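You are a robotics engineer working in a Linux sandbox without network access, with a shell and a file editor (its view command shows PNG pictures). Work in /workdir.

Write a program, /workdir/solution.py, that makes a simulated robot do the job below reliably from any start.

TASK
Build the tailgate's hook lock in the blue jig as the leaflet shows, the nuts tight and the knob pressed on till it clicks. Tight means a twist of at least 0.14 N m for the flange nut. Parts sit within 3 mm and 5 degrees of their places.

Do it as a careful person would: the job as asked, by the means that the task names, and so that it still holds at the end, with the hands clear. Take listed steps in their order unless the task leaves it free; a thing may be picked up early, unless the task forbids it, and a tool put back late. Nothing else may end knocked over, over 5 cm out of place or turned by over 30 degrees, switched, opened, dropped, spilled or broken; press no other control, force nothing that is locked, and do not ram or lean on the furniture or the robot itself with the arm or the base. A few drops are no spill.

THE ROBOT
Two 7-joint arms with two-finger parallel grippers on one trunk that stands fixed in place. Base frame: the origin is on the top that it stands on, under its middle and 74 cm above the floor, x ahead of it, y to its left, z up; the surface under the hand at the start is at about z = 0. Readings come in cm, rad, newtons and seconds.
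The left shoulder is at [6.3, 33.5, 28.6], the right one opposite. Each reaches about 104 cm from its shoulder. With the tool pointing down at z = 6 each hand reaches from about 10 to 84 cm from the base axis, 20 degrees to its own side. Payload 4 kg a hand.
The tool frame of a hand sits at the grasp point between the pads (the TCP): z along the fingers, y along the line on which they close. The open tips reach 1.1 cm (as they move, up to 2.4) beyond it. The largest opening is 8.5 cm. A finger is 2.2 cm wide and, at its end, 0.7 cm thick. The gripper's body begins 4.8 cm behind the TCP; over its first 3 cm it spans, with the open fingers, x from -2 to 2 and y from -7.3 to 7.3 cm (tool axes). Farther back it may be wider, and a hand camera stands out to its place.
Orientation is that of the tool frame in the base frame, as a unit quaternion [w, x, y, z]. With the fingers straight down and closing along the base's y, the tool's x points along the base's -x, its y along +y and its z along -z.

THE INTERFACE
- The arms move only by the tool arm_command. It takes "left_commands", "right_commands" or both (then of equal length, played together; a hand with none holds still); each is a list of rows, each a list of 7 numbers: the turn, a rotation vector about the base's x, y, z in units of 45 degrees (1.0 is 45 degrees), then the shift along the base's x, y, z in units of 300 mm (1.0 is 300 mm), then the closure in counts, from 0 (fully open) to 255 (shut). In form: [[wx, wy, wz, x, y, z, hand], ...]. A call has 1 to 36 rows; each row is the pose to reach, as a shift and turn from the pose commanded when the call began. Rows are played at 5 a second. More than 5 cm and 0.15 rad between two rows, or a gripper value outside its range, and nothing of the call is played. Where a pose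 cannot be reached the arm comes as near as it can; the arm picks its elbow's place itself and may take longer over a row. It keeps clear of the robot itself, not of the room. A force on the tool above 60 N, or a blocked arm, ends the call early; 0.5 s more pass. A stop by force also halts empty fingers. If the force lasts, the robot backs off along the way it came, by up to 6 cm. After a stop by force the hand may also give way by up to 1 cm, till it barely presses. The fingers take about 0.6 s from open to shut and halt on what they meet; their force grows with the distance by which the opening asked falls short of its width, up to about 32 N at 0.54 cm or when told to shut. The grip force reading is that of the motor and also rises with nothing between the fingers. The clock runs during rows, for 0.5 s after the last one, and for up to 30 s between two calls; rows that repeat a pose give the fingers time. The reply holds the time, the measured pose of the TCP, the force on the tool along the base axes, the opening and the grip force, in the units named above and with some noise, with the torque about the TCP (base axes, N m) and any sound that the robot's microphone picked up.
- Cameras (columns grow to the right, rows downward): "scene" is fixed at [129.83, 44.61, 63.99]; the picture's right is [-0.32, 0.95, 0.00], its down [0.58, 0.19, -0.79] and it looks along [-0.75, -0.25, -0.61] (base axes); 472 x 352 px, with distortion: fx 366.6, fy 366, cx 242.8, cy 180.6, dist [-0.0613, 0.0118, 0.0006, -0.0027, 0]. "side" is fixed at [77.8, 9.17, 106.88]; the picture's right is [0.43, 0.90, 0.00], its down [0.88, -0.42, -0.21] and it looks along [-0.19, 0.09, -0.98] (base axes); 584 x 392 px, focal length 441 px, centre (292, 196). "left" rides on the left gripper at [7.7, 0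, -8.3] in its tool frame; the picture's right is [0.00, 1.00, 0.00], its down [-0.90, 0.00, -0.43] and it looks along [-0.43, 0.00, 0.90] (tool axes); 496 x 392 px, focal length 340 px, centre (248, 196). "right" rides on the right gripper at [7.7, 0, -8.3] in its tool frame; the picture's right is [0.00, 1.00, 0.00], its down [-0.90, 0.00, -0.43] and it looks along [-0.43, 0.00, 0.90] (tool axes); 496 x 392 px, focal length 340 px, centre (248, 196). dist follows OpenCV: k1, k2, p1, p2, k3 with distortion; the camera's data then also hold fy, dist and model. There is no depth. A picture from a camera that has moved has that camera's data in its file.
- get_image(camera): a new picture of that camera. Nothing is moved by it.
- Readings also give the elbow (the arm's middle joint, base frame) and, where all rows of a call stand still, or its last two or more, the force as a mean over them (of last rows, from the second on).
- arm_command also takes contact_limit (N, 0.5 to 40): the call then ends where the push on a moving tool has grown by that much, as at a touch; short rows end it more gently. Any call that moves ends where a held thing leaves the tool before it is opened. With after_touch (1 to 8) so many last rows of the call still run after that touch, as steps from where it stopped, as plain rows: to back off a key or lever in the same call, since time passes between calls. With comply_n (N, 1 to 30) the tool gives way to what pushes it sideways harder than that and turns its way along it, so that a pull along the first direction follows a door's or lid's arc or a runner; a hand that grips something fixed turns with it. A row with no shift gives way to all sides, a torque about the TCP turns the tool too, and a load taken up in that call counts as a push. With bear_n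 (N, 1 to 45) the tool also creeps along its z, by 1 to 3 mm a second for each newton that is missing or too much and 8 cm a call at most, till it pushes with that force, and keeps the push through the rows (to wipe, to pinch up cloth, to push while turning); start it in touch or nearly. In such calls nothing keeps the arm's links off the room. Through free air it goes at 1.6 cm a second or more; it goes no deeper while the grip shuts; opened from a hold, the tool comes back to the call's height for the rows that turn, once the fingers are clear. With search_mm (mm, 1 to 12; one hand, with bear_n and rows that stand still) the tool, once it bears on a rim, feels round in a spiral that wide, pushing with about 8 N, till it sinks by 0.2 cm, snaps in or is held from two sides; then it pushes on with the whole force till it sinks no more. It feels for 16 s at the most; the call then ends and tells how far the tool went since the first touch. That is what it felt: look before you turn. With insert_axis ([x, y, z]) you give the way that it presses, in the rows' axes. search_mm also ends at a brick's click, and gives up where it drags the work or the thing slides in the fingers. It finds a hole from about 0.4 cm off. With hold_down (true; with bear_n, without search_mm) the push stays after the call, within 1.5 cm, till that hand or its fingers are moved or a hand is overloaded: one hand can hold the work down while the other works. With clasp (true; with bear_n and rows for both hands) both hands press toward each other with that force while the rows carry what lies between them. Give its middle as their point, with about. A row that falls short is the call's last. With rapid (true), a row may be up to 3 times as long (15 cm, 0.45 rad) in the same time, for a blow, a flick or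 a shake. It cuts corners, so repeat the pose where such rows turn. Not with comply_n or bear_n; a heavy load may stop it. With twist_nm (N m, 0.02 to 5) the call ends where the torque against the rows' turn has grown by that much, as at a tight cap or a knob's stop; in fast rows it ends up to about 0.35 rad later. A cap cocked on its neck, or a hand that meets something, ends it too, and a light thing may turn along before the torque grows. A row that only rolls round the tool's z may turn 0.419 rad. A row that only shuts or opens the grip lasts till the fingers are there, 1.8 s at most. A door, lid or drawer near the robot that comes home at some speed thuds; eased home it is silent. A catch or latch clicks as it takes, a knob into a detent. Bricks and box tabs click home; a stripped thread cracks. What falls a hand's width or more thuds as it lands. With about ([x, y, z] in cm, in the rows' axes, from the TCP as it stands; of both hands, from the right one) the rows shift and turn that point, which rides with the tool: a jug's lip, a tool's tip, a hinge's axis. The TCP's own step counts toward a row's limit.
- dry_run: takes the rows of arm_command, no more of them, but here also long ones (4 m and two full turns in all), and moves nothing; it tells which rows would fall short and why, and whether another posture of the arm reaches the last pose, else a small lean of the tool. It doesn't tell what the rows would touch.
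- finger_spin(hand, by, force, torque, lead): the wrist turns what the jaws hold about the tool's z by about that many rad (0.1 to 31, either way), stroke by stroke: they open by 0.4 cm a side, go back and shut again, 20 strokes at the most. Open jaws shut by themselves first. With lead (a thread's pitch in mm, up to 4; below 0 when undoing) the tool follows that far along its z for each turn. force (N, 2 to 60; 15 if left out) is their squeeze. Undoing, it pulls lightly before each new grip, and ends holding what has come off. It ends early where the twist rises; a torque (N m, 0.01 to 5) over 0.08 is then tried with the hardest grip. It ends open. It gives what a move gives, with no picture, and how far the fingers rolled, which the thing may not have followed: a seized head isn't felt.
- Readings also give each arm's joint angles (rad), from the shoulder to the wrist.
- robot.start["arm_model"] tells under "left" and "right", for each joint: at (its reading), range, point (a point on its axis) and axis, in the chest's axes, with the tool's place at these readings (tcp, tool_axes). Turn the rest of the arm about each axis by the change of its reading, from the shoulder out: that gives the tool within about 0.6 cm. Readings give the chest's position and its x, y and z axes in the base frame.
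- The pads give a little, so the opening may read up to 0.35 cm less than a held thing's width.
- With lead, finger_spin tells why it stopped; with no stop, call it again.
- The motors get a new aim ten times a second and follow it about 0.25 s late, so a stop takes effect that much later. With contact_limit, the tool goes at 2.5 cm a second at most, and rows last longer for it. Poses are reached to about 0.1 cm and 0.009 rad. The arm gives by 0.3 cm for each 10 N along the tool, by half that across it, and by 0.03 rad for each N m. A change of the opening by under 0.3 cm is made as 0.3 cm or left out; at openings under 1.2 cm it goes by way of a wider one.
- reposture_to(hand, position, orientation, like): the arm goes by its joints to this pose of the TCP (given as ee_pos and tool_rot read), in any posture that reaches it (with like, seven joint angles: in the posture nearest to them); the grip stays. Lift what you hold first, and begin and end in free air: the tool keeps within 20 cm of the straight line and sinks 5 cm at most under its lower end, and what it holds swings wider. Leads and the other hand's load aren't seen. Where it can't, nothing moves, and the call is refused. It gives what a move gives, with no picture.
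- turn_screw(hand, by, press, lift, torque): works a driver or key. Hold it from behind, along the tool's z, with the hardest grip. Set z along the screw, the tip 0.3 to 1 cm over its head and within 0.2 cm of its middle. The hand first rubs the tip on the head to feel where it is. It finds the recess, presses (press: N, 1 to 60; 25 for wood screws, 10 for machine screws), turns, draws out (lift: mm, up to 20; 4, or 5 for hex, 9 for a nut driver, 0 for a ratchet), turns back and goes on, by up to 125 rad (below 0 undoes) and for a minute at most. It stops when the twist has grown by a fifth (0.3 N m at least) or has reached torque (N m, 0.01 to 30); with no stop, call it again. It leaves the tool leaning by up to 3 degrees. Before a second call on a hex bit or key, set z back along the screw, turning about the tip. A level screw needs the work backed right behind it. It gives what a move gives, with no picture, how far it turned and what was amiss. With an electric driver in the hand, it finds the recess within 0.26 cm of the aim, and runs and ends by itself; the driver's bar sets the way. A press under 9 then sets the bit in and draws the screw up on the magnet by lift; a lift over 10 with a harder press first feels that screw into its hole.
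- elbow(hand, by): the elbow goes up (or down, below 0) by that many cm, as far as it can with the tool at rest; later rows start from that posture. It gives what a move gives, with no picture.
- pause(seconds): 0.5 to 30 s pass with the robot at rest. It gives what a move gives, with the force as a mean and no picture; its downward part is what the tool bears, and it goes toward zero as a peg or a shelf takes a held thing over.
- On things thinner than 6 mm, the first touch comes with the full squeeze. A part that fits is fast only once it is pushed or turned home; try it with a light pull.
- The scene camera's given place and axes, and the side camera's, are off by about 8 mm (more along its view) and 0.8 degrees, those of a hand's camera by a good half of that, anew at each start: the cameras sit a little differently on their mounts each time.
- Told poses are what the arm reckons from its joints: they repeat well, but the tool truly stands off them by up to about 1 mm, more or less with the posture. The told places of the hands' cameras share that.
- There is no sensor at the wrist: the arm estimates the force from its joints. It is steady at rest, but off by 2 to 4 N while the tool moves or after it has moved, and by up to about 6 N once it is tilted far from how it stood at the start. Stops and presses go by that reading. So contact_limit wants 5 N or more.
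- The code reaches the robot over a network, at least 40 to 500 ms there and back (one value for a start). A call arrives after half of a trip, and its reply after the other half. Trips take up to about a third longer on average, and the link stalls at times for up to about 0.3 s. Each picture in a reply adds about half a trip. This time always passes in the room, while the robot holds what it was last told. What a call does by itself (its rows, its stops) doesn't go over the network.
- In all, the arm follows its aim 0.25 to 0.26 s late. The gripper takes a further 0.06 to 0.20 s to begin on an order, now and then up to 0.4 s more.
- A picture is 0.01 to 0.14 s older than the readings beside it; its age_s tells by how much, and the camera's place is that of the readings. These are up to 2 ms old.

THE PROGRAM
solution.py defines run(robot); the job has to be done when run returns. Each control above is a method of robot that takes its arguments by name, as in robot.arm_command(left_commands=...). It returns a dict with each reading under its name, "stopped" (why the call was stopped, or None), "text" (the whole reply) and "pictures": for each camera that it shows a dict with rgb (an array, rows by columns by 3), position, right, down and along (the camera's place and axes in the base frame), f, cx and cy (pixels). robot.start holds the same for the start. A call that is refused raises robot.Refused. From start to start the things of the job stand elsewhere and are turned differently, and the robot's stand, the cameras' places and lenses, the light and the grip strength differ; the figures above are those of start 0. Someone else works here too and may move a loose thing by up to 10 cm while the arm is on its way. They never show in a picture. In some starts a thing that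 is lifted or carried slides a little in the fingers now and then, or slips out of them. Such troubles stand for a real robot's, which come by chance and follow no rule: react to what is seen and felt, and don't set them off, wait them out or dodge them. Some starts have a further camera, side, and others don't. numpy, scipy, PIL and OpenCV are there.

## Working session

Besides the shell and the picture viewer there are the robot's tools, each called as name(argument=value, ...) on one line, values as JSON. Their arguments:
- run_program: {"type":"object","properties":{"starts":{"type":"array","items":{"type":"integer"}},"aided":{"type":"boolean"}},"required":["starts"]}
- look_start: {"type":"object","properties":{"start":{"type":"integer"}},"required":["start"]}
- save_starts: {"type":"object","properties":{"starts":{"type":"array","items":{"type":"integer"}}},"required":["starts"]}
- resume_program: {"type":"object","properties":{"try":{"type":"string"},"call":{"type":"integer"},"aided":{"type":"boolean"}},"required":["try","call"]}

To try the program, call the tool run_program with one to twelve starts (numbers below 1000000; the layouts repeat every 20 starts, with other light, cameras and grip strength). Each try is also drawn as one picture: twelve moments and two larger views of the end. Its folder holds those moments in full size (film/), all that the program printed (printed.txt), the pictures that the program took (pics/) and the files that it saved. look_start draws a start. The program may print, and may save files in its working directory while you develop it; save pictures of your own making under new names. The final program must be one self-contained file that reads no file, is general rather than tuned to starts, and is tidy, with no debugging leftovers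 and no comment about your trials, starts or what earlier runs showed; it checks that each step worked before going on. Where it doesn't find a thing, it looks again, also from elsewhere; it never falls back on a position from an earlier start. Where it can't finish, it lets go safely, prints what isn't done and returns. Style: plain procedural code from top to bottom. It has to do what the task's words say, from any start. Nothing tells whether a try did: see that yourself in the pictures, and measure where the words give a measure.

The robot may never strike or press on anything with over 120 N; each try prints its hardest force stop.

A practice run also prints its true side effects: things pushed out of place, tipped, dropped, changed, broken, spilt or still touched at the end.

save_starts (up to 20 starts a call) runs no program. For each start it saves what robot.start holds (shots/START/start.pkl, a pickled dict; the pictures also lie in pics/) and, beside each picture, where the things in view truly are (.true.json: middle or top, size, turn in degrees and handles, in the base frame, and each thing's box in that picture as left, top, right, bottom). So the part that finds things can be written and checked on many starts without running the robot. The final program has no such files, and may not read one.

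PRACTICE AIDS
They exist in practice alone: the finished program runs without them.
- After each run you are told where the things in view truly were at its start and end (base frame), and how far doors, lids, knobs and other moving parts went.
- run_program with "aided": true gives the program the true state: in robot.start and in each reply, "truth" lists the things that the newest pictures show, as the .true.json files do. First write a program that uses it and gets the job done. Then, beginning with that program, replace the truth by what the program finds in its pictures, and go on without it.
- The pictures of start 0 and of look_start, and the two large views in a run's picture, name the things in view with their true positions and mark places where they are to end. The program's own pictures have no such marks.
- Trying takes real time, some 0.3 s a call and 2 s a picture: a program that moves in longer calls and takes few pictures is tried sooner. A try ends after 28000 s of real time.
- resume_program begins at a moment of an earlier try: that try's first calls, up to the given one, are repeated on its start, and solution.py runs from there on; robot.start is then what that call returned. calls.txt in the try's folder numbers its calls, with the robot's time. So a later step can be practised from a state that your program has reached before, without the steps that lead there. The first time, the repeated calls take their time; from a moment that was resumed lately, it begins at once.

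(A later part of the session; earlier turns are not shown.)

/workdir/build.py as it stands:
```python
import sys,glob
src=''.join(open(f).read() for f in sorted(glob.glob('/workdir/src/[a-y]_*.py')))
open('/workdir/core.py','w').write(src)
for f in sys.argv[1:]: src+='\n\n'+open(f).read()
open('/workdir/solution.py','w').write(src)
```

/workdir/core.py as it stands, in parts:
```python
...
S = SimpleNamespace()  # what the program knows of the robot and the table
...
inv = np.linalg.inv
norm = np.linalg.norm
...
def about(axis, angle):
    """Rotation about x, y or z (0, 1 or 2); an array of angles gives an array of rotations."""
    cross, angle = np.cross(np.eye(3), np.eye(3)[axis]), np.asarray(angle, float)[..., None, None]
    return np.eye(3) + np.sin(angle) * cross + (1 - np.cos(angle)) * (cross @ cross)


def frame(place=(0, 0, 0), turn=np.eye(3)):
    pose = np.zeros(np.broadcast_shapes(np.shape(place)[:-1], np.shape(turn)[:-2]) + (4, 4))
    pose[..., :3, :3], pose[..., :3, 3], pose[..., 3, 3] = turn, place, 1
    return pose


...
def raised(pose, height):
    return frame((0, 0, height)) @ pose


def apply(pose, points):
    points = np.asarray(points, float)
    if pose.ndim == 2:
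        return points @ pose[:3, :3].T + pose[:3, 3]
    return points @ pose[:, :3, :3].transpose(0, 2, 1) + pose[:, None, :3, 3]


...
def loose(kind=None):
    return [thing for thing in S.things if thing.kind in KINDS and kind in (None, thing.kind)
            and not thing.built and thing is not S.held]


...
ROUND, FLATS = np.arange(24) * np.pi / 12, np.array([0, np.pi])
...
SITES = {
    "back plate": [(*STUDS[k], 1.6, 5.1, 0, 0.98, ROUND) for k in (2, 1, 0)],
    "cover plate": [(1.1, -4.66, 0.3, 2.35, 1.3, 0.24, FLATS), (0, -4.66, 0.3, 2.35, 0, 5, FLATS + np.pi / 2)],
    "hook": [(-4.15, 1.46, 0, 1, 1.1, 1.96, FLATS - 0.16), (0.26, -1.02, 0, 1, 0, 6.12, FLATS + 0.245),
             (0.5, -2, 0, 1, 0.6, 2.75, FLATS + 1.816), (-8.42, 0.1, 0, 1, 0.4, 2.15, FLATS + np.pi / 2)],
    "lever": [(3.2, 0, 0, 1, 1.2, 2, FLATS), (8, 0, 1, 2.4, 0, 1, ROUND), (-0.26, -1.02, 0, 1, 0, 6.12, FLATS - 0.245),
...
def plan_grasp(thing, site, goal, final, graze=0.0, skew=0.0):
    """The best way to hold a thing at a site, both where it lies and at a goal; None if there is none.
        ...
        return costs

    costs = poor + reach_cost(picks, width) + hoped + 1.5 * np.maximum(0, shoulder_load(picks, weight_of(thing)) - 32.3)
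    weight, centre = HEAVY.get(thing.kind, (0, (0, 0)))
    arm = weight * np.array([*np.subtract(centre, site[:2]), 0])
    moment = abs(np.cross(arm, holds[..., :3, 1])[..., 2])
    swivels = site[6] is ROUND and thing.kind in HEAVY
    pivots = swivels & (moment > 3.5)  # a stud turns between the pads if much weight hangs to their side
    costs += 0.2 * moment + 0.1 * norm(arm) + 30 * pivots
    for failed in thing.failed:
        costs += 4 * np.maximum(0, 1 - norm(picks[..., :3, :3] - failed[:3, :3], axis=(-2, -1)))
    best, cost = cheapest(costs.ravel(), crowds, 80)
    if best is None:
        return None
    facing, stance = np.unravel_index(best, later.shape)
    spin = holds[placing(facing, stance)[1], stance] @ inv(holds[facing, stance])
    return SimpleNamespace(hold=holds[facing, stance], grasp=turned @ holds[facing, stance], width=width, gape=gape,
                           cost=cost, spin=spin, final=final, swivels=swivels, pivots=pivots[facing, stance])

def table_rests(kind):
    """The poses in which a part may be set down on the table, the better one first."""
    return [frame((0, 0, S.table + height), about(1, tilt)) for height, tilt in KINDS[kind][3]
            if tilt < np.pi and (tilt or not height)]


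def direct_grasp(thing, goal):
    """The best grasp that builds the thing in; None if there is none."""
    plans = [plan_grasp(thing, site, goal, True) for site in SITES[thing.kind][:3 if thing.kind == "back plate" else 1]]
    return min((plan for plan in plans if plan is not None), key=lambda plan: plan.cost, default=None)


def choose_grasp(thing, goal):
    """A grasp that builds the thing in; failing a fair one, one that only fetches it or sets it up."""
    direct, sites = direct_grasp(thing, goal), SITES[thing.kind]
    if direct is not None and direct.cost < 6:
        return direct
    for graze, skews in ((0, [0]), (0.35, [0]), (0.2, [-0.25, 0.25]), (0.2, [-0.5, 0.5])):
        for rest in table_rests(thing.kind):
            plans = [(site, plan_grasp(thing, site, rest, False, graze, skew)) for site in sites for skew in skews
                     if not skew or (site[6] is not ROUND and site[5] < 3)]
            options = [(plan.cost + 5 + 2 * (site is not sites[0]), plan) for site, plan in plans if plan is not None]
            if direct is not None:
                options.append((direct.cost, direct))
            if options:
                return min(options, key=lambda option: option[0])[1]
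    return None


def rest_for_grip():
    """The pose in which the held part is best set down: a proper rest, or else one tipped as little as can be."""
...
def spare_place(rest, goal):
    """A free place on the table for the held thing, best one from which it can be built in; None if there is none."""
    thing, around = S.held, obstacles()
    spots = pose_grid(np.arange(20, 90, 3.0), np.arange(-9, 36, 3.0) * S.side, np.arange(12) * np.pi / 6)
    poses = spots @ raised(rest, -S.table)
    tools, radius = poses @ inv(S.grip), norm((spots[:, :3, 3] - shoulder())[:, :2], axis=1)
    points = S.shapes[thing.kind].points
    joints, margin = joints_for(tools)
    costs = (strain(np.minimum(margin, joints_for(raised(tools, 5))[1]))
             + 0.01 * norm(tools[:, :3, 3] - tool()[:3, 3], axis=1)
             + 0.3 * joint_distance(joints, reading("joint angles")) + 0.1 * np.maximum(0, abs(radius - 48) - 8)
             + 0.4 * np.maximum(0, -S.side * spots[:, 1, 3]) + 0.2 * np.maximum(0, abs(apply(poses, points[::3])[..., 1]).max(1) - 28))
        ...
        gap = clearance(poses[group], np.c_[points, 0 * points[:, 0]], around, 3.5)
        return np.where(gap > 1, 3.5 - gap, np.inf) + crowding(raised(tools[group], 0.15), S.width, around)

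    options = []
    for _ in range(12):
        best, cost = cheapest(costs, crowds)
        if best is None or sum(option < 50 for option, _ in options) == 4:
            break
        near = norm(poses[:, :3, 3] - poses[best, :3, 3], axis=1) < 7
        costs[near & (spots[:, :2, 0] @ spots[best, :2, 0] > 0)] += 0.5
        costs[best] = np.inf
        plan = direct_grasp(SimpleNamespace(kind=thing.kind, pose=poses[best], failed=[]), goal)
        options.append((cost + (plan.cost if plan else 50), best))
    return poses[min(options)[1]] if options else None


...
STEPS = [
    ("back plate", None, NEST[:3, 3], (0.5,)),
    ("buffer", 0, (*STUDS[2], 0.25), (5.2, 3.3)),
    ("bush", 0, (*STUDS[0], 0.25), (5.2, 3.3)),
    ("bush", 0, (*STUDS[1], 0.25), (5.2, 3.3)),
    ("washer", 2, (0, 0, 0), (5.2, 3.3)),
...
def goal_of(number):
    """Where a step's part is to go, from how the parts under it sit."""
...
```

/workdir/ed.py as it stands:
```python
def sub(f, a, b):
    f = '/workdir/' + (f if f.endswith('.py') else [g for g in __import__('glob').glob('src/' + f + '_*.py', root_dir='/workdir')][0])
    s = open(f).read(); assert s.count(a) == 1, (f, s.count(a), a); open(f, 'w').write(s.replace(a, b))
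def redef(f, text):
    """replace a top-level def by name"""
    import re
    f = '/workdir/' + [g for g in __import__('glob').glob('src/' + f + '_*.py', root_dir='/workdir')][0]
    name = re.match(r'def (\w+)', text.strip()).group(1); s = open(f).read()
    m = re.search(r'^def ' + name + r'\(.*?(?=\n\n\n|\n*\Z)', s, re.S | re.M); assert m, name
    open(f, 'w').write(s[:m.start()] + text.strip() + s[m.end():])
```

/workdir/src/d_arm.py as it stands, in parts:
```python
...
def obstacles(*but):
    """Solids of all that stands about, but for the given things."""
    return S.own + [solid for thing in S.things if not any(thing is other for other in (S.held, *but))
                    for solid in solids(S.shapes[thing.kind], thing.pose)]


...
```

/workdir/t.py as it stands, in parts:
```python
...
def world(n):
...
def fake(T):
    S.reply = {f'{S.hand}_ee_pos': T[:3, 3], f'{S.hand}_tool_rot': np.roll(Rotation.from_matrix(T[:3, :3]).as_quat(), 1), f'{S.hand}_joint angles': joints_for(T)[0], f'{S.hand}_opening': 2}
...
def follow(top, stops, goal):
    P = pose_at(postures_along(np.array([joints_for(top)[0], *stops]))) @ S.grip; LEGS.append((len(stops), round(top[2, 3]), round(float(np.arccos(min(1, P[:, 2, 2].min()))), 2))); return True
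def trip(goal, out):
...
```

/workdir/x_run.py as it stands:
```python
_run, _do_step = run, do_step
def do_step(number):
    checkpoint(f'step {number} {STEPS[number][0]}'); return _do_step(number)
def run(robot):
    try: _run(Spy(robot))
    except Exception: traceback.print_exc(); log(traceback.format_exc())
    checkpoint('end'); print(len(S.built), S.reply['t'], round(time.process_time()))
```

```bash
cd /workdir && cat src/d_arm.py && cat src/f_find.py | head -150
```

```text
# ---------------------------------------------------------------- The arm and the hand

UPPER_ARM, FOREARM, WRIST = 42.08, 31.43, 30.95
LOWEST = np.array([-1.7, -2.2, -3.05, 0.04, -1.55, -2.0, -2.92])  # the joints' ranges, as far as they are used
HIGHEST = np.array([1.7, 2.2, 3.05, 2.53, 1.55, 2.0, 2.92])
HALF_TURN = np.diag([-1.0, -1.0, 1.0])
MOUNT = frame((7.7, 0, -8.35), about(2, np.pi / 2) @ about(0, np.radians(-25.5)))  # the hand camera
OPEN = 8.5


def shoulder():
    return np.array([6.0, 33.0 * S.side, 28.57])


def joints_for(poses):
    """Joint angles with the elbow straight up, and how far they stay inside their limits."""
    arm = poses[..., :3, 3] - WRIST * poses[..., :3, 2] - shoulder()
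    span, swing = norm(arm, axis=-1), np.arctan2(arm[..., 1], arm[..., 0])
    bend = np.arccos(np.clip((span ** 2 - UPPER_ARM ** 2 - FOREARM ** 2) / (2 * UPPER_ARM * FOREARM), -1, 1))
    pitch = np.arccos(arm[..., 2] / span) - np.arctan2(FOREARM * np.sin(bend), UPPER_ARM + FOREARM * np.cos(bend))
    rest = about(1, -pitch - bend) @ about(2, -swing) @ poses[..., :3, :3] @ HALF_TURN
    roll = np.arctan(rest[..., 1, 2] / (rest[..., 0, 2] + 1e-12))
    rest = about(2, -roll) @ rest
    nod, spin = np.arctan2(rest[..., 0, 2], rest[..., 2, 2]), np.arctan2(rest[..., 1, 0], rest[..., 1, 1])
    joints = np.stack([-S.side * swing, pitch, 0 * pitch, bend, S.side * roll, nod, S.side * spin], -1)
    margin = np.minimum(joints - LOWEST, HIGHEST - joints) * (1, 1, 1, 3, 1, 1, 1)
    return joints, np.minimum(margin.min(-1), (UPPER_ARM + FOREARM - 0.6 - span) / 6)


def pose_at(joints):
    turn = about(2, -S.side * joints[..., 0]) @ about(1, joints[..., 1])
    place = shoulder() + UPPER_ARM * turn[..., 2]
    turn = turn @ about(2, S.side * joints[..., 2]) @ about(1, joints[..., 3])
    place = place + FOREARM * turn[..., 2]
    turn = turn @ about(2, S.side * joints[..., 4]) @ about(1, joints[..., 5]) @ about(2, S.side * joints[..., 6])
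    return frame(place + WRIST * turn[..., 2], turn @ HALF_TURN)


def joint_distance(joints, others):
    return norm((joints - others) * (1.5, 1.5, 1, 1.5, 1, 1, 0.7), axis=-1)


def shoulder_load(poses, weight):
    """The moment in N m that the shoulder bears with a weight in N in the hand; it lifts about 33.5."""
    joints = joints_for(poses)[0]
    outward = unit((poses[..., :3, 3] - WRIST * poses[..., :3, 2] - shoulder()) * (1, 1, 0))
    upper, fore = np.sin(joints[..., 1]), np.sin(joints[..., 1] + joints[..., 3])
    hand = (poses[..., :3, 2] * outward).sum(-1)
    return 20.1 * upper + 9.5 * fore + 3.04 * hand + weight * (UPPER_ARM * upper + FOREARM * fore + WRIST * hand) / 100


def attitude(yaw, lean):
    """The tool pointing down with its camera towards yaw; a lean lifts the camera's side."""
    return about(2, yaw) @ about(1, -np.asarray(lean)) @ np.diag([1.0, -1.0, -1.0])


def tip_at(opening):
    """How far the finger tips reach beyond the TCP."""
    return np.sqrt(5.75 ** 2 - (opening / 2 - 0.57) ** 2) - 3.3


def finger_solids(opening):
    """The fingers as they block the hand camera's view, in the tool frame."""
    tip, y = tip_at(opening), opening / 2
    finger = [box(-1.2, 1.2, y - 0.06, y + 0.8, tip - 3.8, tip + 0.1), box(-1.05, 1.05, y + 0.1, y + 1.5, tip - 4, tip - 0.5),
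              np.vstack([box(-1.5, 1.5, y, y + 1.7, tip - 5, tip - 3.6), box(-1.7, 1.7, y, y + 3.2, tip - 5.6, tip - 4.3),
                         box(-2, 2, 0.6, 7.3, -9.5, -7.6)])]
    pieces = [piece * (1, side, 1) for piece in finger for side in (1, -1)]
    return SimpleNamespace(pieces=pieces, planes=[planes_of(piece) for piece in pieces])


def hand_balls(opening):
    """The hand as rows of (x, y, z, radius) in the tool frame."""
    tip, y = tip_at(opening), opening / 2
    balls = [(x, y + out, tip - back, 0) for x in np.linspace(-1.1, 1.1, 5) for out in (0, 0.7) for back in (0, 0.7, 1.5, 2.5, 3.5)]
    balls += [(x, y + 1.35, tip - back, 0) for x in (-0.9, 0, 0.9) for back in (0.65, 1.5, 2.5, 3.5)]
    knuckle = np.array([y + 2.3, tip - 5.2])
    links = [*np.linspace((y + 0.9, tip - 4.5), knuckle, 3), *np.linspace(knuckle, (y / 3 + 5.2, -8.4), 4)[1:]]
    balls += [(x, *link, 0.95) for x in (-0.8, 0.8) for link in links]
    balls += [(x, across, -6.2, 1.4) for x in (-0.8, 0.8) for across in (0.7, 2.1)]
    balls += [(5.5, 3.2, -16.3, 2.8)]
    balls = np.array(balls)
    body = [(0, 0, -z, 4.6) for z in (11, 14, 18, 22, 26)] + [(0, 0, -WRIST, 5.5)]
    return np.vstack([balls, balls * (1, -1, 1, 1), body, [(8.3, 0, -10.4, 2.4), (5, 0, -11.5, 1.5), (-4.5, 0, -10.7, 2.9), (5.5, 0, -16.3, 2.8)]])


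def own_solids():
    """The robot's mast and pedestals, and the room that the resting arm takes."""
    pieces = [lathe([(5.5, 0), (5.5, 8)]), box(-10, 8.6, -3.6, 3.6, 7.5, 13), lathe([(3, 0), (3, 90)], count=12),
              lathe([(5, 0), (5, 36)], 6, 33 * S.side, 16), box(-20, 70, -60, -21, 0, 90) * (1, S.side, 1)]
    return solids(SimpleNamespace(pieces=pieces, planes=[planes_of(piece) for piece in pieces]), np.eye(4))


def obstacles(*but):
    """Solids of all that stands about, but for the given things."""
    return S.own + [solid for thing in S.things if not any(thing is other for other in (S.held, *but))
                    for solid in solids(S.shapes[thing.kind], thing.pose)]


def clearance(poses, balls, around, most=2.0):
    """For each pose, the least gap between the balls and the solids around; the table is left out."""
    points = apply(poses, balls[:, :3])
    gaps, radii = np.full(points.shape[:2], most), np.broadcast_to(balls[:, 3], points.shape[:2])
    low, high = points.min(0) - balls[:, 3:], points.max(0) + balls[:, 3:]
    for planes, middle, radius in around:
        which = np.flatnonzero(norm(np.clip(middle, low, high) - middle, axis=1) < radius + most)
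        if len(which):
            pose, ball = np.nonzero(norm(points[:, which] - middle, axis=2) < radius + most + balls[which, 3])
            near = (pose, which[ball])
            gaps[near] = np.minimum(gaps[near], -depth_in(planes, points[near]) - radii[near])
    return gaps.min(1)


def lowest(poses, balls):
    return (poses[:, 2, :3] @ balls[:, :3].T + poses[:, 2, 3:] - balls[:, 3]).min(1)


def moving_balls():
    """The hand as it is now, with what it holds; that takes more room while its seat in the fingers is in doubt."""
    balls = hand_balls(opening())
    if S.held is None:
        return balls
    points = apply(S.grip, S.shapes[S.held.kind].points)
    return np.vstack([balls, np.c_[points, np.full(len(points), S.doubt)]])


def free_room(poses):
    """The gap from the hand and its load to anything, the table included."""
    balls = moving_balls()
    return np.minimum(clearance(poses, balls, obstacles()), lowest(poses, balls) - S.table)


# ---------------------------------------------------------------- Moving

def reading(name):
    return np.array(S.reply[f"{S.hand}_{name}"], float)


def tool():
    return frame(reading("ee_pos"), Rotation.from_quat(np.roll(reading("tool_rot"), -1)).as_matrix())


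def opening():
    return float(np.clip(reading("opening"), 0, OPEN))


def counts(width):
    return int(np.clip(round((8.55 - width) / 0.0337), 0, 255))


def take(reply):
    """Keeps the reply to a move; tells whether the move ran to its end."""
    S.reply = reply
    S.aim = tool()
    S.clicked |= "snap" in reply["text"] or "click" in reply["text"]
    if S.held is not None and (opening() < 0.3 * S.width or "left the tool" in (reply["stopped"] or "")):
        raise Slipped
    return not reply["stopped"]


def play(steps, **options):
    """Plays rows, each a shift and a turn from the present aim; tells whether the tool got to their end."""
    rows = [[*map(float, step[3:] / (np.pi / 4)), *map(float, step[:3] / 30), S.closure] for step in steps]
    aim = nudged(S.aim, steps[-1])
    try:
        ran = take(S.robot.arm_command(**{f"{S.hand}_commands": rows}, **options))
    except S.robot.Refused:
        return False
    if not ran or "bear_n" in options:
        return ran
    error = change(aim, tool())
    if norm(error[:3]) < 0.3 and norm(error[3:]) < 0.03:
        S.aim = nudged(aim, 0.3 * error)  # the joints move in steps, so the tool scatters round its aim
    return norm(error[:3]) < 1 and norm(error[3:]) < 0.1


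def glide(goal, stride=3.0, **options):
    """Moves the tool in a straight line, by at most stride a row; tells whether it got there."""
    while True:
        step = change(S.aim, goal)
        rows = int(max(norm(step[:3]) / stride, norm(step[3:]) / 0.12)) + 1
        if not play([step * k / rows for k in range(1, min(rows, 36) + 1)], **options):
            return False
        if rows <= 36:
            return True


def set_fingers(width):
    if counts(width) != S.closure:
        S.closure = counts(width)
        play(np.zeros((2, 6)))


def swing(joints):
    """Goes by the joints to a posture, in halves where the whole way is refused."""
    now, goal = reading("joint angles"), pose_at(joints)
    try:
        return take(S.robot.reposture_to(
            hand=S.hand, position=goal[:3, 3].tolist(), like=np.clip(joints, LOWEST, HIGHEST).tolist(),
            orientation=np.roll(Rotation.from_matrix(goal[:3, :3]).as_quat(), 1).tolist()))
    except S.robot.Refused:
        return abs(joints - now).max() > 0.3 and swing((now + joints) / 2) and swing(joints)


def postures_along(stops):
    return np.vstack([np.linspace(*leg, 24 // (len(stops) - 1) + 1) for leg in zip(stops, stops[1:])])


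def stops_between(first, last, tilt):
    """Postures that lead from one to another and tip a load by less than tilt; None if there are none."""
    if S.held is None or tilt > 3:
        return np.array([first, last])
    poses = pose_at(np.linspace(first, last, 5)[1:-1])
    turns = rot(np.cross(poses[:, :3, :3] @ S.grip[:3, 2], UP)) @ poses[:, :3, :3]
    levelled, margin = joints_for(frame(poses[:, :3, 3] + WRIST * (turns[..., 2] - poses[:, :3, 2]), turns))
    for stops in [np.array([first, last])] + [np.array([first, *levelled, last])] * int(margin.min() > 0):
        tilts = np.arccos(np.minimum((pose_at(postures_along(stops)) @ S.grip)[:, 2, 2], 1))
        if tilts.max() < tilts[0] + tilt:
            return stops
    return None


def route(start, now, goal, tilt):
    """The lowest clear way to a pose: up, across by the joints, and down. Gives the pose that it rises to and the
    postures that it goes across by, or None."""
    needed = min(1.2, *(free_room(np.array([start, goal])) - 0.1))
    for height in min(start[2, 3], goal[2, 3]) + np.array([0, 3, 6, 10, 15, 21, 28]):
        ends = np.array([raised(pose, max(0, height - pose[2, 3])) for pose in (start, goal)])
        upright = np.array([np.linspace(pose, end, 8) for pose, end in zip((start, goal), ends)])
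        (rising, sinking), margin = joints_for(upright)
        if margin[1].min() < 0 or margin[0].min() < min(0, margin[0, 0]) - 0.05:
            continue
        stops = stops_between(now + rising[-1] - rising[0], sinking[-1], tilt)
        if stops is None or max(abs(np.diff(joints, axis=0)).max() for joints in (rising, sinking)) > 0.5:
            continue
        across = free_room(pose_at(postures_along(stops)))
        if (across[3:-3].min() > 1 and across.min() > needed - 0.3
                and free_room(np.vstack(upright)).min() > min(needed, 0.2) - 0.2):
            return ends[0], stops[1:]
    return None


def follow(top, stops, goal):
    """Goes along a route; tells whether the tool got to its end."""
    if top[2, 3] > tool()[2, 3] + 0.2 and not glide(top):
        return False
    return all(swing(stop) for stop in stops) and (pose_at(stops[-1])[2, 3] < goal[2, 3] + 0.1 or glide(goal))


def detours(start, now, goal):
    """Free poses that lie between two others by the joints, with the tool as tilted as it is, and its resting pose."""
    spots = pose_grid(np.arange(25, 90, 10), np.arange(-5, 36, 10) * S.side, np.arange(12) * np.pi / 6)
    poses = np.vstack([raised(spots, height) for height in (13, 21, 30)]) @ frame(turn=start[:3, :3])
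    joints, margin = joints_for(poses)
    costs = joint_distance(joints, now) ** 2 + joint_distance(joints, joints_for(goal)[0]) ** 2
    poses = poses[np.argsort(costs + 1e3 * (margin < 0.1))[:min(100, np.sum(margin >= 0.1))]]
    return [S.home, *poses[free_room(poses) > 1.5][:40:2]]


def travel(goal):
    """Takes the tool to a pose without touching anything; tells whether it got there."""
    start, now = tool(), reading("joint angles")
    step = change(start, goal)
    shift, turn = norm(step[:3]), norm(step[3:])
    alike = abs(joints_for(goal)[0] - now).max() < 1.4 and abs(now[2]) < 0.3
    if (shift < 8 and turn < 0.45) or (shift < 14 and turn < 1.3 and alike):
        line = np.array([nudged(start, share * step) for share in np.linspace(0, 1, 12)])
        room = free_room(line)
        if room.min() > min(1.0, room[0] - 0.1, room[-1] - 0.1) and joints_for(line)[1].min() > 0:
            return glide(goal)
    for tilt in (0.2, 0.4, np.pi) if S.held is not None and S.swivels else (np.pi,):
        way = route(start, now, goal, tilt)
        if way is not None:
            return follow(*way, goal)
        for via in detours(start, now, goal):
            first = route(start, now, via, tilt)
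            second = first and route(via, joints_for(via)[0], goal, tilt)
            if second:
                return follow(*first, via) and follow(*second, goal)
    return False


# ---------------------------------------------------------------- Finding the loose parts

CELL = 0.15  # of the maps in which outlines are sought

# For each kind: its colour, how many there are, its turns of symmetry (0 if round), and how it may rest,
# as (height of its origin, tilt); the usual way comes first.
KINDS = {
    "back plate": ("steel", 1, 1, [(0, 0)]),
    "cover plate": ("steel", 1, 1, [(0, 0)]),
    "hook": ("gold", 1, 1, [(0, 0)]),
    "lever": ("grey", 1, 1, [(0, 0)]),
    "link bar": ("steel", 1, 2, [(0, 0)]),
    "pin block": ("brown", 1, 2, [(0, 0)]),
    "washer stand": ("brown", 1, 2, [(0, 0)]),
    "knob": ("red", 1, 0, [(0, 0), (0.95, 1.35), (3.3, np.pi)]),
    "safety pin": ("green", 1, 0, [(0.3, 1.41), (5.8, np.pi)]),
    "washer": ("gold", 2, 0, [(1.2, 0), (0, 0)]),
    "buffer": ("grey", 1, 0, [(0, 0), (1.09, np.pi / 2)]),
    "bush": ("gold", 2, 0, [(0, 0), (0.79, np.pi / 2)]),
    "collar": ("steel", 2, 0, [(0, 0), (1.25, np.pi / 2)]),
    "nut": ("steel", 3, 6, [(0, 0), (1.1, 1.76), (1.4, np.pi)]),
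    "link pin": ("steel", 2, 0, [(2.5, 0), (0.79, np.pi / 2), (2.7, np.pi)]),
}
HOLDERS = {"link pin": "pin block", "washer": "washer stand"}


def part_of(thing):
    return S.shapes[thing.kind], thing.pose


def middle_of(thing):
    corners = S.shapes[thing.kind].corners
    return apply(thing.pose, (corners.min(0) + corners.max(0)) / 2)


def clear_part(view):
    """A mask of the picture's part in which the table shows from near enough."""
    rows, columns = view.image.shape[:2]
    pixels = np.stack(np.meshgrid(np.arange(4, columns, 8), np.arange(4, rows, 8)), -1)
    rays = unit(np.dstack([(pixels - view.centre) / view.focal, np.ones(pixels.shape[:2])])) @ view.camera[:3, :3].T
    eye = view.camera[:3, 3]
    points = eye + rays * ((eye[2] - S.table - 1) / np.maximum(-rays[..., 2:], 0.01))
    blockers = view.blockers + S.own[:-1] + solids(S.shapes["leaflet"], S.leaflet.pose)
    clear = ~hidden(points.reshape(-1, 3), eye, blockers).reshape(rays.shape[:2]) & (rays[..., 2] < -0.5)
    return cv2.resize(cv2.erode(np.float32(clear), np.ones((3, 3)), borderValue=0), (columns, rows))


def edge_map(views, height, corner, size):
    """The edges on a level plane as the views agree on them, each a complex number with its angle doubled."""
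    total, weight = np.zeros(size[::-1], np.complex64), 0.7
    cells = np.array([[CELL, 0, corner[0]], [0, CELL, corner[1]], [0, 0, height], [0, 0, 1]])
    for view in views:
        if not hasattr(view, "layers"):
            logs = np.log(view.image + 20)
            shade = logs.mean(-1, keepdims=True)
            view.layers = np.dstack([1.15 * (logs - shade) + 0.58 * shade, clear_part(view)])
        lens = np.array([[view.focal, 0, view.centre[0]], [0, view.focal, view.centre[1]], [0, 0, 1]])
        plane = cv2.warpPerspective(view.layers, lens @ inv(view.camera)[:3] @ cells, size,
                                    flags=cv2.INTER_LINEAR | cv2.WARP_INVERSE_MAP)
        x, y, wide, high = cv2.boundingRect(np.uint8(plane[..., 3] > 0))
        if wide:
            part = plane[y:y + high, x:x + wide, :3]
            slope = cv2.Sobel(part, -1, 1, 0, scale=1 / 8) + 1j * cv2.Sobel(part, -1, 0, 1, scale=1 / 8)
            tensor = (slope * slope).sum(-1)
            total[y:y + high, x:x + wide] += plane[y:y + high, x:x + wide, 3] * tensor / (abs(tensor) + 0.003)
            weight = weight + plane[..., 3]
    return total / weight


def resting(kind, rest):
    """A part's pose at rest over the base's origin, and the points and directions of its main edges from above."""
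    body, eye = S.shapes[kind], np.array([0.2, 0.1, 300.0])
    pose = frame((0, 0, S.table + rest[0]), about(1, rest[1]) @ about(2, np.pi / 6 * (kind == "nut")))
    rows = contour(body, apply(inv(pose), eye))
    points, directions = apply(pose, rows[:, 0]), rows[:, 1] @ pose[:3, :3].T
    level = (abs(directions[:, 2]) < 0.4) & ~hidden(points, eye, solids(body, pose))
    heights = points[level, 2]
    height = max(heights, key=lambda z: (abs(heights - z) < 0.3).sum() + 0.01 * z)
    level &= abs(points[:, 2] - height) < 0.3 + 1.5 * np.sin(rest[1])
    return pose, points[level], directions[level]


def best_matches(kind, rest, views, middle, reach, count):
    """The poses within reach of a point at which a resting part's outline from above best matches the edges."""
    pose, points, directions = resting(kind, rest)
    corner, size = np.subtract(middle[:2], reach), tuple(2 * fft.next_fast_len(int(r / CELL)) for r in reach)
    edges, cell = edge_map(views, np.median(points[:, 2]), corner, size), CELL
    spots, across, turns = points[:, :2] @ (1, 1j), -(directions[:, :2] @ (1, 1j)) ** 2, KINDS[kind][2]
    if abs(spots).max() > 4:
        edges, cell = 1.3 * (ndimage.uniform_filter(edges, 3)[::2, ::2]), 2 * CELL
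    sweep = 2 * np.pi if 0 < rest[1] < np.pi else 2 * np.pi / turns if turns else 0.01
    spectrum, best, best_yaw = fft.fft2(edges), np.zeros(edges.shape), np.zeros(edges.shape)
    for yaw in np.arange(0, sweep, 1.8 * cell / abs(spots).max()):
        stencil, turned = np.zeros(edges.shape, np.complex64), spots * np.exp(1j * yaw) / cell
        np.add.at(stencil, (np.rint(turned.imag).astype(int), np.rint(turned.real).astype(int)),
                  across * np.exp(2j * yaw) / len(spots))
        score = fft.ifft2(spectrum * fft.fft2(stencil).conj()).real
        best_yaw[score > best] = yaw
        best = np.maximum(best, score)
    row, column = np.nonzero((best == ndimage.maximum_filter(best, 9)) & (best > 0.25))
    order = np.argsort(-best[row, column])[:count]
    return [flat(corner[0] + cell * x, corner[1] + cell * y, 0, best_yaw[y, x]) @ pose
            for y, x in zip(row[order], column[order])]


def colour_share(kind, pose, views, blockers):
    """The share of a part's skin that has its colour in the views."""
    body, hits = S.shapes[kind], [np.zeros(1)]
    rows = body.skin[::max(1, len(body.skin) // 300)]
    if kind == "safety pin":
        rows = rows[rows[:, 0, 2] > 3.9]
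    low, high = COLOURS[KINDS[kind][0]]
    for view in views:
        eye = apply(inv(pose), view.camera[:3, 3])
        points, _ = visible(body, pose, view, rows[(unit(eye - rows[:, 0]) * rows[:, 1]).sum(1) > 0.25], blockers)
        column, row = np.rint(project(view, points)).astype(int).T
        tint = tints(view.image[row, column]) - view.wood
        hits.append(np.where(view.image[row, column].max(1) > 235, 0.5, ((tint > low) & (tint < high)).all(-1)))
    return np.concatenate(hits).mean()


def views_of(point, views, most=4):
    """The nearest few of the views that show a point."""
    showing = [view for view in views if in_picture(view, project(view, point), 10)
               and not hidden(point[None], view.camera[:3, 3], view.blockers + S.own[:-1])[0]]
    return sorted(showing, key=lambda view: norm(view.camera[:3, 3] - point))[:most]


def likeness(kind, pose, views, blockers):
    """How well a part at a pose matches the views in outline and colour."""
    colour = colour_share(kind, pose, views, blockers)
    return support(S.shapes[kind], pose, views, blockers) * min(1, 0.3 + 1.5 * colour) + 0.1 * (kind == "safety pin")


def refit(thing, views, blockers, sink=0.02, fallen=False):
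    """Fits a loose thing to the views, and tells how well it then matches. A fallen one may lean on something."""
    body, middle, axis = S.shapes[thing.kind], frame(middle_of(thing)), thing.pose[:3, 2]
    starts = [(thing.pose, (0.5, 0.5, 0.3 if fallen else sink, 1e-4, 1e-4, 0.2), 0)]
    if abs(axis[2]) < 0.999:
        leans = [np.eye(4)] + [frame(along * axis + 0.5 * UP, rot(tilt * np.cross(UP, axis)))
                               for tilt in (-0.2, 0.2) for along in (-0.5, 0, 0.5)]
    else:
        tilts = ((0.1, 0.5), (0.2, 1), (0.35, 1.6)) if thing.kind in HEAVY else ((0.25, 0.3),)
        leans = [frame(up * UP, rot(tilt * way)) for tilt, up in tilts for way in ring(0, 0, 1, 0, 6) if fallen]
    starts += [(middle @ lean @ inv(middle) @ thing.pose, (0.5, 0.5, 0.3, 0.1, 0.1, 0.2), 0.1) for lean in leans]
    thing.match, reaches = -1, (10, 7, 4, 3, 2, 1.5) if fallen and thing.kind in HEAVY else (4, 3, 2, 1.5)
    for start, slack, doubt in starts:
        if thing.match + doubt < 0.9:
```

```bash
cd /workdir && cat > t10.py <<'EOF'
exec(open('t.py').read().split("if __name__")[0])
world(0); S.built = []
for j in range(14):
    th = loose(STEPS[j][0])[0]; th.pose = goal_of(j); th.built = True; S.built.append(th)
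th = loose('nut')[0]; g = goal_of(14)
for spin in (0, np.pi/6):
  for yaw in (0, 1.5, 3, 4.5):
    th.pose = frame((50, 2, S.table + 1.1), about(2, yaw) @ about(1, 1.76) @ about(2, spin))
    t = time.time(); r = []
    for site in SITES['nut']:
        p = plan_grasp(th, site, table_rests('nut')[0], False)
        r.append(None if p is None else (round(p.cost, 1), round(np.degrees(np.arcsin((th.pose @ p.grasp)[2, 0])))))
    print(round(spin, 2), yaw, r, round(time.time() - t, 1), round(apply(th.pose, S.shapes['nut'].corners)[:, 2].min() - S.table, 2))
th.pose = frame((50, 2, S.table + 1.4), about(1, np.pi)); out = []
p = choose_grasp(th, g); print(p.cost, p.width, (th.pose @ p.grasp).round(2))
S.held = th; S.width = p.width; S.grip = inv(p.hold); S.swivels = False; fake(raised(th.pose @ p.grasp, 4))
r = rest_for_grip(); print(r.round(2), S.table)
sp = spare_place(r, g); print(sp.round(2)); S.held = None; th.pose = sp
for site in SITES['nut']:
    p = plan_grasp(th, site, table_rests('nut')[0], False); print(p and p.cost)
EOF
python build.py dev.py x_run.py && time python t10.py
```

```text
0 0 [None, None] 1.2 -0.13
0 1.5 [None, None] 0.8 -0.13
0 3 [(np.float64(4.4), 61), (np.float64(5.1), 61)] 0.9 -0.13
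0 4.5 [None, None] 1.1 -0.13
0.52 0 [None, None] 0.8 0.0
0.52 1.5 [None, None] 0.6 0.0
0.52 3 [None, (np.float64(5.1), 61)] 0.7 0.0
0.52 4.5 [None, None] 0.9 0.0
2.993719040321137 1.7 [[ 0.94  0.   -0.34 51.04]
 [ 0.   -1.    0.    2.  ]
 [-0.34  0.   -0.94  2.83]
 [ 0.    0.    0.    1.  ]]
[[-0.19  0.    0.98  0.  ]
 [ 0.    1.    0.    0.  ]
 [-0.98  0.   -0.19  1.21]
 [ 0.    0.    0.    1.  ]] -0.011691961968229846
[[-0.19  0.    0.98 50.  ]
 [ 0.    1.    0.    3.  ]
 [-0.98  0.   -0.19  1.21]
 [ 0.    0.    0.    1.  ]]
None
None
real	0m18.898s
user	0m29.442s
sys	0m1.406s
```

```bash
cd /workdir && sed -n 150,290p src/f_find.py; cat sm.py; grep -h SLIPPED runs/02[0-5]*/log.txt | head -30
```

```text
        if thing.match + doubt < 0.9:
            pose = fit([(body, start)], views, middle, slack, blockers, reaches) @ start
            match = likeness(thing.kind, pose, views, blockers) - doubt
            if match > thing.match:
                thing.pose, thing.match = pose, match
    return thing.match


def overlap(thing, other):
    """The share of a thing that lies over or under another."""
    skin = S.shapes[thing.kind].skin[:, 0]
    points = apply(thing.pose, skin[::max(1, len(skin) // 100)]) * (1, 1, 0) - UP
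    return hidden(points, points.mean(0) + 300 * UP, solids(S.shapes[other.kind], other.pose)).mean()


def loose(kind=None):
    return [thing for thing in S.things if thing.kind in KINDS and kind in (None, thing.kind)
            and not thing.built and thing is not S.held]


def missing():
    return [kind for kind in SITES if sum(thing.kind == kind for thing in S.things) < KINDS[kind][1]]


def stands_free(thing, most):
    """Whether a thing's place is not another's, and it has a holder under it if it stands raised."""
    others = [other for other in S.things if other is not S.held]
    shares = [(other.kind == HOLDERS.get(thing.kind), overlap(thing, other)) for other in others]
    needs_holder = thing.kind in HOLDERS and thing.pose[2, 3] > S.table + 1
    return (all(holder or share < most for holder, share in shares)
            and all(norm((middle_of(other) - middle_of(thing))[:2]) > 1.2 for other in others if other.kind in SITES)
            and (not needs_holder or any(holder and share > 0.3 for holder, share in shares))
            and all(overlap(other, thing) < most or HOLDERS.get(other.kind) == thing.kind for other in others))


def take_stock(views, middle, reach):
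    """Adds to the known things what stands in the usual way within reach (in x and y) of a point, large ones first."""
    for kinds in (list(KINDS)[:7], list(KINDS)[7:]):
        blockers, found = obstacles(), []
        for kind in kinds:
            _, count, _, rests = KINDS[kind]
            if sum(thing.kind == kind and thing.built for thing in S.things) == count:
                continue
            for pose in best_matches(kind, rests[0], views, middle, reach, count + 5):
                thing = SimpleNamespace(kind=kind, pose=pose)
                showing = views_of(middle_of(thing), views)
                if showing and colour_share(kind, pose, showing, blockers) > 0.15 and stands_free(thing, 0.75):
                    refit(thing, showing, blockers)
                    found.append(thing)
        for thing in sorted(found, key=lambda thing: -thing.match):
            if thing.match > 0.68 and stands_free(thing, 0.6):
                new_thing(thing.kind, thing.pose, thing.match)


def can_lie_there(thing, slack):
    """Whether a thing touches the table or another thing, and does not lie in any."""
    skin, others = S.shapes[thing.kind].skin, [other for other in S.things if other is not S.held]
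    skin = skin[::max(1, len(skin) // 150)]
    points, core = apply(thing.pose, skin[:, 0]), apply(thing.pose, skin[:, 0] - 0.1 * skin[:, 1]) + slack / 2 * UP
    gap = np.minimum(clearance(frame(points), np.zeros((1, 4)), obstacles()), points[:, 2] - S.table).min()
    buried = np.any([core[:, 2] < S.table] + [inside(S.shapes[other.kind], other.pose, core) for other in others], 0)
    twins = [other for other in others if other.kind == thing.kind and norm(middle_of(other) - middle_of(thing)) < 1]
    return gap < slack and buried.mean() < slack / 2 and not twins


def shown_share(thing, views, blockers):
    """The share of a thing's outline that other things leave in view."""
    shown, whole = (sum(len(outline(*part_of(thing), view, around)[0]) for view in views) for around in (blockers, ()))
    return shown / (whole + 1)


def fallen_ones(kind, views, middle, reach):
    """Whatever may be a part that has fallen, in any way and on anything, the best match first."""
    poses = [pose for height, tilt in KINDS[kind][3] for level in (0, 1.1, 2.3, 3.5, 4.8)
             for pose in best_matches(kind, (height + level, tilt), views, middle, reach, 4 if level else 7)]
    if kind.endswith("plate"):  # its outline is much the same either way round
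        corners = S.shapes[kind].corners
        poses += [pose @ flat(*(corners.min(0) + corners.max(0))[:2], 0, np.pi) for pose in poses]
    number = len(S.built)
    if kind == STEPS[number][0]:
        poses += [raised(goal_of(number), height) for height in (0, 1, *STEPS[number][3])]
    blockers, likely, found = obstacles(), [], []
    for pose in poses:
        thing = SimpleNamespace(kind=kind, pose=pose)
        thing.views = views_of(middle_of(thing), views)
        thing.match = colour_share(kind, pose, thing.views, blockers)
        if thing.match > 0.15 and (kind in HEAVY or can_lie_there(thing, 0.6)):
            likely.append(thing)
    for thing in sorted(likely, key=lambda thing: -thing.match)[:24 if kind in HEAVY else None]:
        if 0.25 < refit(thing, thing.views, blockers, fallen=True) < 0.7 and 0.8 < thing.pose[2, 2] < 0.999:
            refit(thing, thing.views, blockers, fallen=True)  # it may lean further
        if can_lie_there(thing, 0.3) and shown_share(thing, thing.views, blockers) > 0.3:
            found.append(thing)
    return sorted(found, key=lambda thing: -thing.match)


def view_round(point, distance, count):
    views = []
    for _ in range(count):
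        views += look_at(point, distance, unlike=views, slant=0.45)
    return views


def search(kind, views, middle, reach):
    """Seeks a missing part in views, and looks closer at what may be it; tells whether it was found."""
    take_stock(views, middle, reach)
    seen, found = [], []
    for thing in fallen_ones(kind, views, middle, reach) if kind in missing() else []:
        spot, size = middle_of(thing), norm(np.ptp(S.shapes[kind].corners, axis=0))
        unseen = len(seen) < 4 and all(norm(spot - other) > 3 for other in seen)
        if unseen and thing.match > 0.3 and all(other.match < 0.75 for other in found):
            seen.append(spot)
            found += fallen_ones(kind, view_round(spot, 17 + size / 2, 3), spot, (4 + size, 4 + size))[:1]
            note("closer", kind, thing.match, spot, [(round(t.match, 2), t.pose[:3, 3], t.pose[:3, 2]) for t in found[::-1]])
    best = max(found, key=lambda thing: thing.match, default=None)
    if best is not None and best.match > 0.6:
        new_thing(kind, best.pose, best.match)
    return kind not in missing()


def forget(thing):
    """Strikes a thing off the known ones, to be sought round its last place."""
    S.things = [other for other in S.things if other is not thing]
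    S.lost.append((thing.kind, middle_of(thing)))


def search_lost():
    """Looks for what has gone from its place, round that place first."""
    while S.lost:
        kind, spot = S.lost.pop()
        if kind in missing():
            set_fingers(OPEN)
            spot = np.array([*spot[:2], S.table])
            search(kind, view_round(spot, 30, 3), spot, (24, 24))


def search_table(kind):
    """Looks for a part all over the table, and again from other places; tells whether it was found."""
    set_fingers(OPEN)
    return any(search(kind, view_table(shift), *table_side()) for shift in (5, -3, 1))
import sys, glob, re
for d in sorted(glob.glob(f'/workdir/runs/{sys.argv[1]}*')):
    pr = open(d + '/printed.txt').read().strip().split('\n'); out = []; n = 0; st = ''; stuck = 0; ref = 0; plans = 0; slide = 0
    for l in open(d + '/log.txt'):
        w = l.split()
        if not w: continue
        if w[0].isdigit(): n = w[0]
        if w[0] == 'CHECKPOINT': st = ''.join(w[3:5]); continue
        tag = f'{n}[{st}]'
        m = re.search(r'blocked|left the tool|thud|crack|Traceback|above 60|out of reach', l)
        if 'REFUSED' in l: ref += 1
        elif m and int(n) > 2: out.append(f'{tag}!{m.group(0)}')
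        if w[0] != '#': continue
        nums = [float(x) for x in re.findall(r'-?\d+\.?\d*(?:e-?\d+)?', l.replace('float64', ''))]
        k = w[1]
        if k == 'stuck': stuck += 1
        if k == 'plan': plans += 1
        if k == 'grip' and len(nums) > 3 and abs(nums[3]) > .2: slide += 1
        if k == 'SLIPPED': out.append(f'{tag}SLIP{[round(x) for x in nums]}')
        if k == 'closer': out.append(f'{tag}closer({nums[1]:.0f},{nums[2]:.0f})->{nums[4] if len(nums) > 4 else None}')
        if k == 'missing' and '[]' not in l: out.append(l.strip()[2:])
        if k in ('still', 'settle', 'grip') and nums[0] < .5 or (k == 'review' and nums[0] < .6 and (w[-1] == 'True' or nums[0] < .5)): out.append(f'{tag}{k}{"" if k != "review" or w[-1] == "True" else "-" + w[2]}={nums[0]:.2f}')
        if k == 'rolled' and not 34 < nums[0] < 42: out.append(f'{tag}rolled={nums[0]}')
        if k == 'seat' and (abs(nums[2]) > .25 or max(map(abs, nums[:2])) > .3): out.append(f'{tag}seat{nums[:3]}')
    print(d.split('/')[-1], '|', ' / '.join(pr[-2:])[:150], f'| plans {plans} stuck {stuck} refused {ref} slides {slide} |', ' '.join(out[:int(sys.argv[2]) if len(sys.argv) > 2 else 25]))
   # SLIPPED bush [40.47  28.251  5.919]
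   # SLIPPED washer [ 54.519 -31.051   3.948]
   # SLIPPED nut [ 69.954 -20.859   6.87 ]
   # SLIPPED nut [ 52.48  -14.536  10.25 ]
   # SLIPPED nut [ 45.416 -14.428   9.577]
   # SLIPPED nut [ 45.275 -14.351   9.872]
   # SLIPPED knob [46.746  0.338  4.857]
   # SLIPPED safety pin [36.478 18.386 15.042]
   # SLIPPED buffer [49.332 13.168  6.769]
   # SLIPPED hook [73.474 26.633  3.54 ]
   # SLIPPED safety pin [35.707 31.636  7.851]
   # SLIPPED collar [34.797 -0.141  2.633]
   # SLIPPED cover plate [24.148  7.223  3.708]
   # SLIPPED safety pin [33.357 26.89   4.452]
   # SLIPPED back plate [50.882 15.213  6.515]
   # SLIPPED lever [58.02   4.292  5.448]
   # SLIPPED safety pin [42.501  8.526  6.751]
   # SLIPPED lever [46.055 15.554  4.389]
```

```bash
cd /workdir && cat ed.py && cat > /tmp/e1.py <<'EOF'
exec(open('/workdir/ed.py').read())
redef('g', '''def direct_grasp(thing, goal):
    """The best grasp that builds the thing in; None if there is none."""
    sites = SITES[thing.kind][:3 if thing.kind == "back plate" else 1]
    return best_of(plan_grasp(thing, site, goal, True) for site in sites)


def fetching_grasp(thing, rest, graze=0.0, skews=(0,)):
    """The best grasp that only brings the thing to a rest on the table; None if there is none."""
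    sites = SITES[thing.kind]
    return best_of(plan_grasp(thing, site, rest, False, graze, skew) for site in sites for skew in skews
                   if not skew or (site[6] is not ROUND and site[5] < 3))
''')
redef('g', '''def choose_grasp(thing, goal):
    """A grasp that builds the thing in; failing a fair one, one that only fetches it or sets it up."""
    direct = direct_grasp(thing, goal)
    if direct is not None and direct.cost < 6:
        return direct
    for graze, skews in ((0, [0]), (0.35, [0]), (0.2, [-0.25, 0.25]), (0.2, [-0.5, 0.5])):
        for rest in table_rests(thing.kind):
            plan = best_of([fetching_grasp(thing, rest, graze, skews), direct])
            if plan is not None:
                return plan
    return None
''')
sub('g', '''def table_rests(kind):''', '''def best_of(plans):
    return min((plan for plan in plans if plan is not None), key=lambda plan: plan.cost, default=None)


def table_rests(kind):''')
sub('g', '''    costs += 0.2 * moment + 0.1 * norm(arm) + 30 * pivots
''', '''    costs += 0.2 * moment + 0.1 * norm(arm) + 30 * pivots + (0 if final else 5 if site is SITES[thing.kind][0] else 7)
''')
sub('g', '''        near = norm(poses[:, :3, 3] - poses[best, :3, 3], axis=1) < 7
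        costs[near & (spots[:, :2, 0] @ spots[best, :2, 0] > 0)] += 0.5
        costs[best] = np.inf
        plan = direct_grasp(SimpleNamespace(kind=thing.kind, pose=poses[best], failed=[]), goal)
        options.append((cost + (plan.cost if plan else 50), best))
''', '''        there = SimpleNamespace(kind=thing.kind, pose=poses[best], failed=[])
        plan = direct_grasp(there, goal)
        if plan is None and rest[2, 2] < 0.9 < first_rest[2, 2]:
            plan = fetching_grasp(there, first_rest)
        options.append((cost + (plan.cost if plan else 50), best))
        away, alike = norm(poses[:, :3, 3] - poses[best, :3, 3], axis=1), spots[:, :2, 0] @ spots[best, :2, 0]
        costs += 0.5 * (away < 7) * (alike > 0) + (plan is None) * (away < 15) * (alike > 0.8)
        costs[best] = np.inf
''')
sub('g', '''    thing, around = S.held, obstacles()
    spots''', '''    thing, around, first_rest = S.held, obstacles(), table_rests(S.held.kind)[0]
    spots''')
EOF
python /tmp/e1.py && grep -n "def cheapest" -A22 src/*.py && sed -i 's/np.arccos(min(1, P\[:, 2, 2\].min()))/np.arccos(np.clip(P[:, 2, 2].min(), -1, 1))/' t.py && sed -i 's/np.arccos(np.minimum((pose_at(postures_along(stops)) @ S.grip)\[:, 2, 2\], 1))/np.arccos(np.clip((pose_at(postures_along(stops)) @ S.grip)[:, 2, 2], -1, 1))/' src/d_arm.py && grep -n arccos src/*.py
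```

```text
def sub(f, a, b):
    f = '/workdir/' + (f if f.endswith('.py') else [g for g in __import__('glob').glob('src/' + f + '_*.py', root_dir='/workdir')][0])
    s = open(f).read(); assert s.count(a) == 1, (f, s.count(a), a); open(f, 'w').write(s.replace(a, b))
def redef(f, text):
    """replace a top-level def by name"""
    import re
    f = '/workdir/' + [g for g in __import__('glob').glob('src/' + f + '_*.py', root_dir='/workdir')][0]
    name = re.match(r'def (\w+)', text.strip()).group(1); s = open(f).read()
    m = re.search(r'^def ' + name + r'\(.*?(?=\n\n\n|\n*\Z)', s, re.S | re.M); assert m, name
    open(f, 'w').write(s[:m.start()] + text.strip() + s[m.end():])
src/e_look.py:95:def cheapest(costs, extra_cost, batch=60):
src/e_look.py-96-    """The index with the least cost, and that cost; extra_cost is dear and is asked for as few as can be."""
src/e_look.py-97-    order, best, least = np.argsort(costs), None, np.inf
src/e_look.py-98-    for first in range(0, len(order), batch):
src/e_look.py-99-        group = order[first:first + batch]
src/e_look.py-100-        group = group[costs[group] < least]
src/e_look.py-101-        if not len(group):
src/e_look.py-102-            break
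src/e_look.py-103-        total = costs[group] + extra_cost(group)
src/e_look.py-104-        if total.min() < least:
src/e_look.py-105-            best, least = group[np.argmin(total)], total.min()
src/e_look.py-106-    return best, least
src/e_look.py-107-
src/e_look.py-108-
src/e_look.py-109-def strain(margin):
src/e_look.py-110-    """The cost of a posture near the joints' limits."""
src/e_look.py-111-    return np.where(margin > 0.06, 8 * np.maximum(0, 0.4 - margin) ** 2, np.inf)
src/e_look.py-112-
src/e_look.py-113-
src/e_look.py-114-def look_at(point, distance, like=None, unlike=(), subject=None, slant=0.25):
src/e_look.py-115-    """Takes a picture of a point, from a posture near the pose like and from other sides than the views unlike."""
src/e_look.py-116-    yaw, lean, aside, stretch = (values.ravel() for values in np.meshgrid(
src/e_look.py-117-        np.arange(24) * np.pi / 12, np.radians([-40, -27, -14, 0, 13, 26, 40, 55]), (-0.2, 0, 0.2), (1, 1.3, 1.7)))
src/d_arm.py:21:    bend = np.arccos(np.clip((span ** 2 - UPPER_ARM ** 2 - FOREARM ** 2) / (2 * UPPER_ARM * FOREARM), -1, 1))
src/d_arm.py:22:    pitch = np.arccos(arm[..., 2] / span) - np.arctan2(FOREARM * np.sin(bend), UPPER_ARM + FOREARM * np.cos(bend))
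src/d_arm.py:219:        tilts = np.arccos(np.clip((pose_at(postures_along(stops)) @ S.grip)[:, 2, 2], -1, 1))
src/e_look.py:126:    steep = np.arccos(-ray[:, 2])
```

```bash
cd /workdir && python build.py dev.py x_run.py && (timeout 280 python t9.py 5 200 nut > /tmp/a.txt 2>&1 & timeout 280 python t9.py 6 200 bush collar knob buffer > /tmp/b.txt 2>&1; wait; cat /tmp/a.txt /tmp/b.txt)
```

```text
{('nut', 0): [0, 8], ('nut', 1.8): [0, 2], ('nut', 3.1): [0, 2]}
{('bush', 0): [0, 2], ('bush', 1.6): [0, 3], ('collar', 0): [0, 3], ('collar', 1.6): [0, 3], ('knob', 0): [0, 1], ('knob', 3.1): [0, 1]}
```

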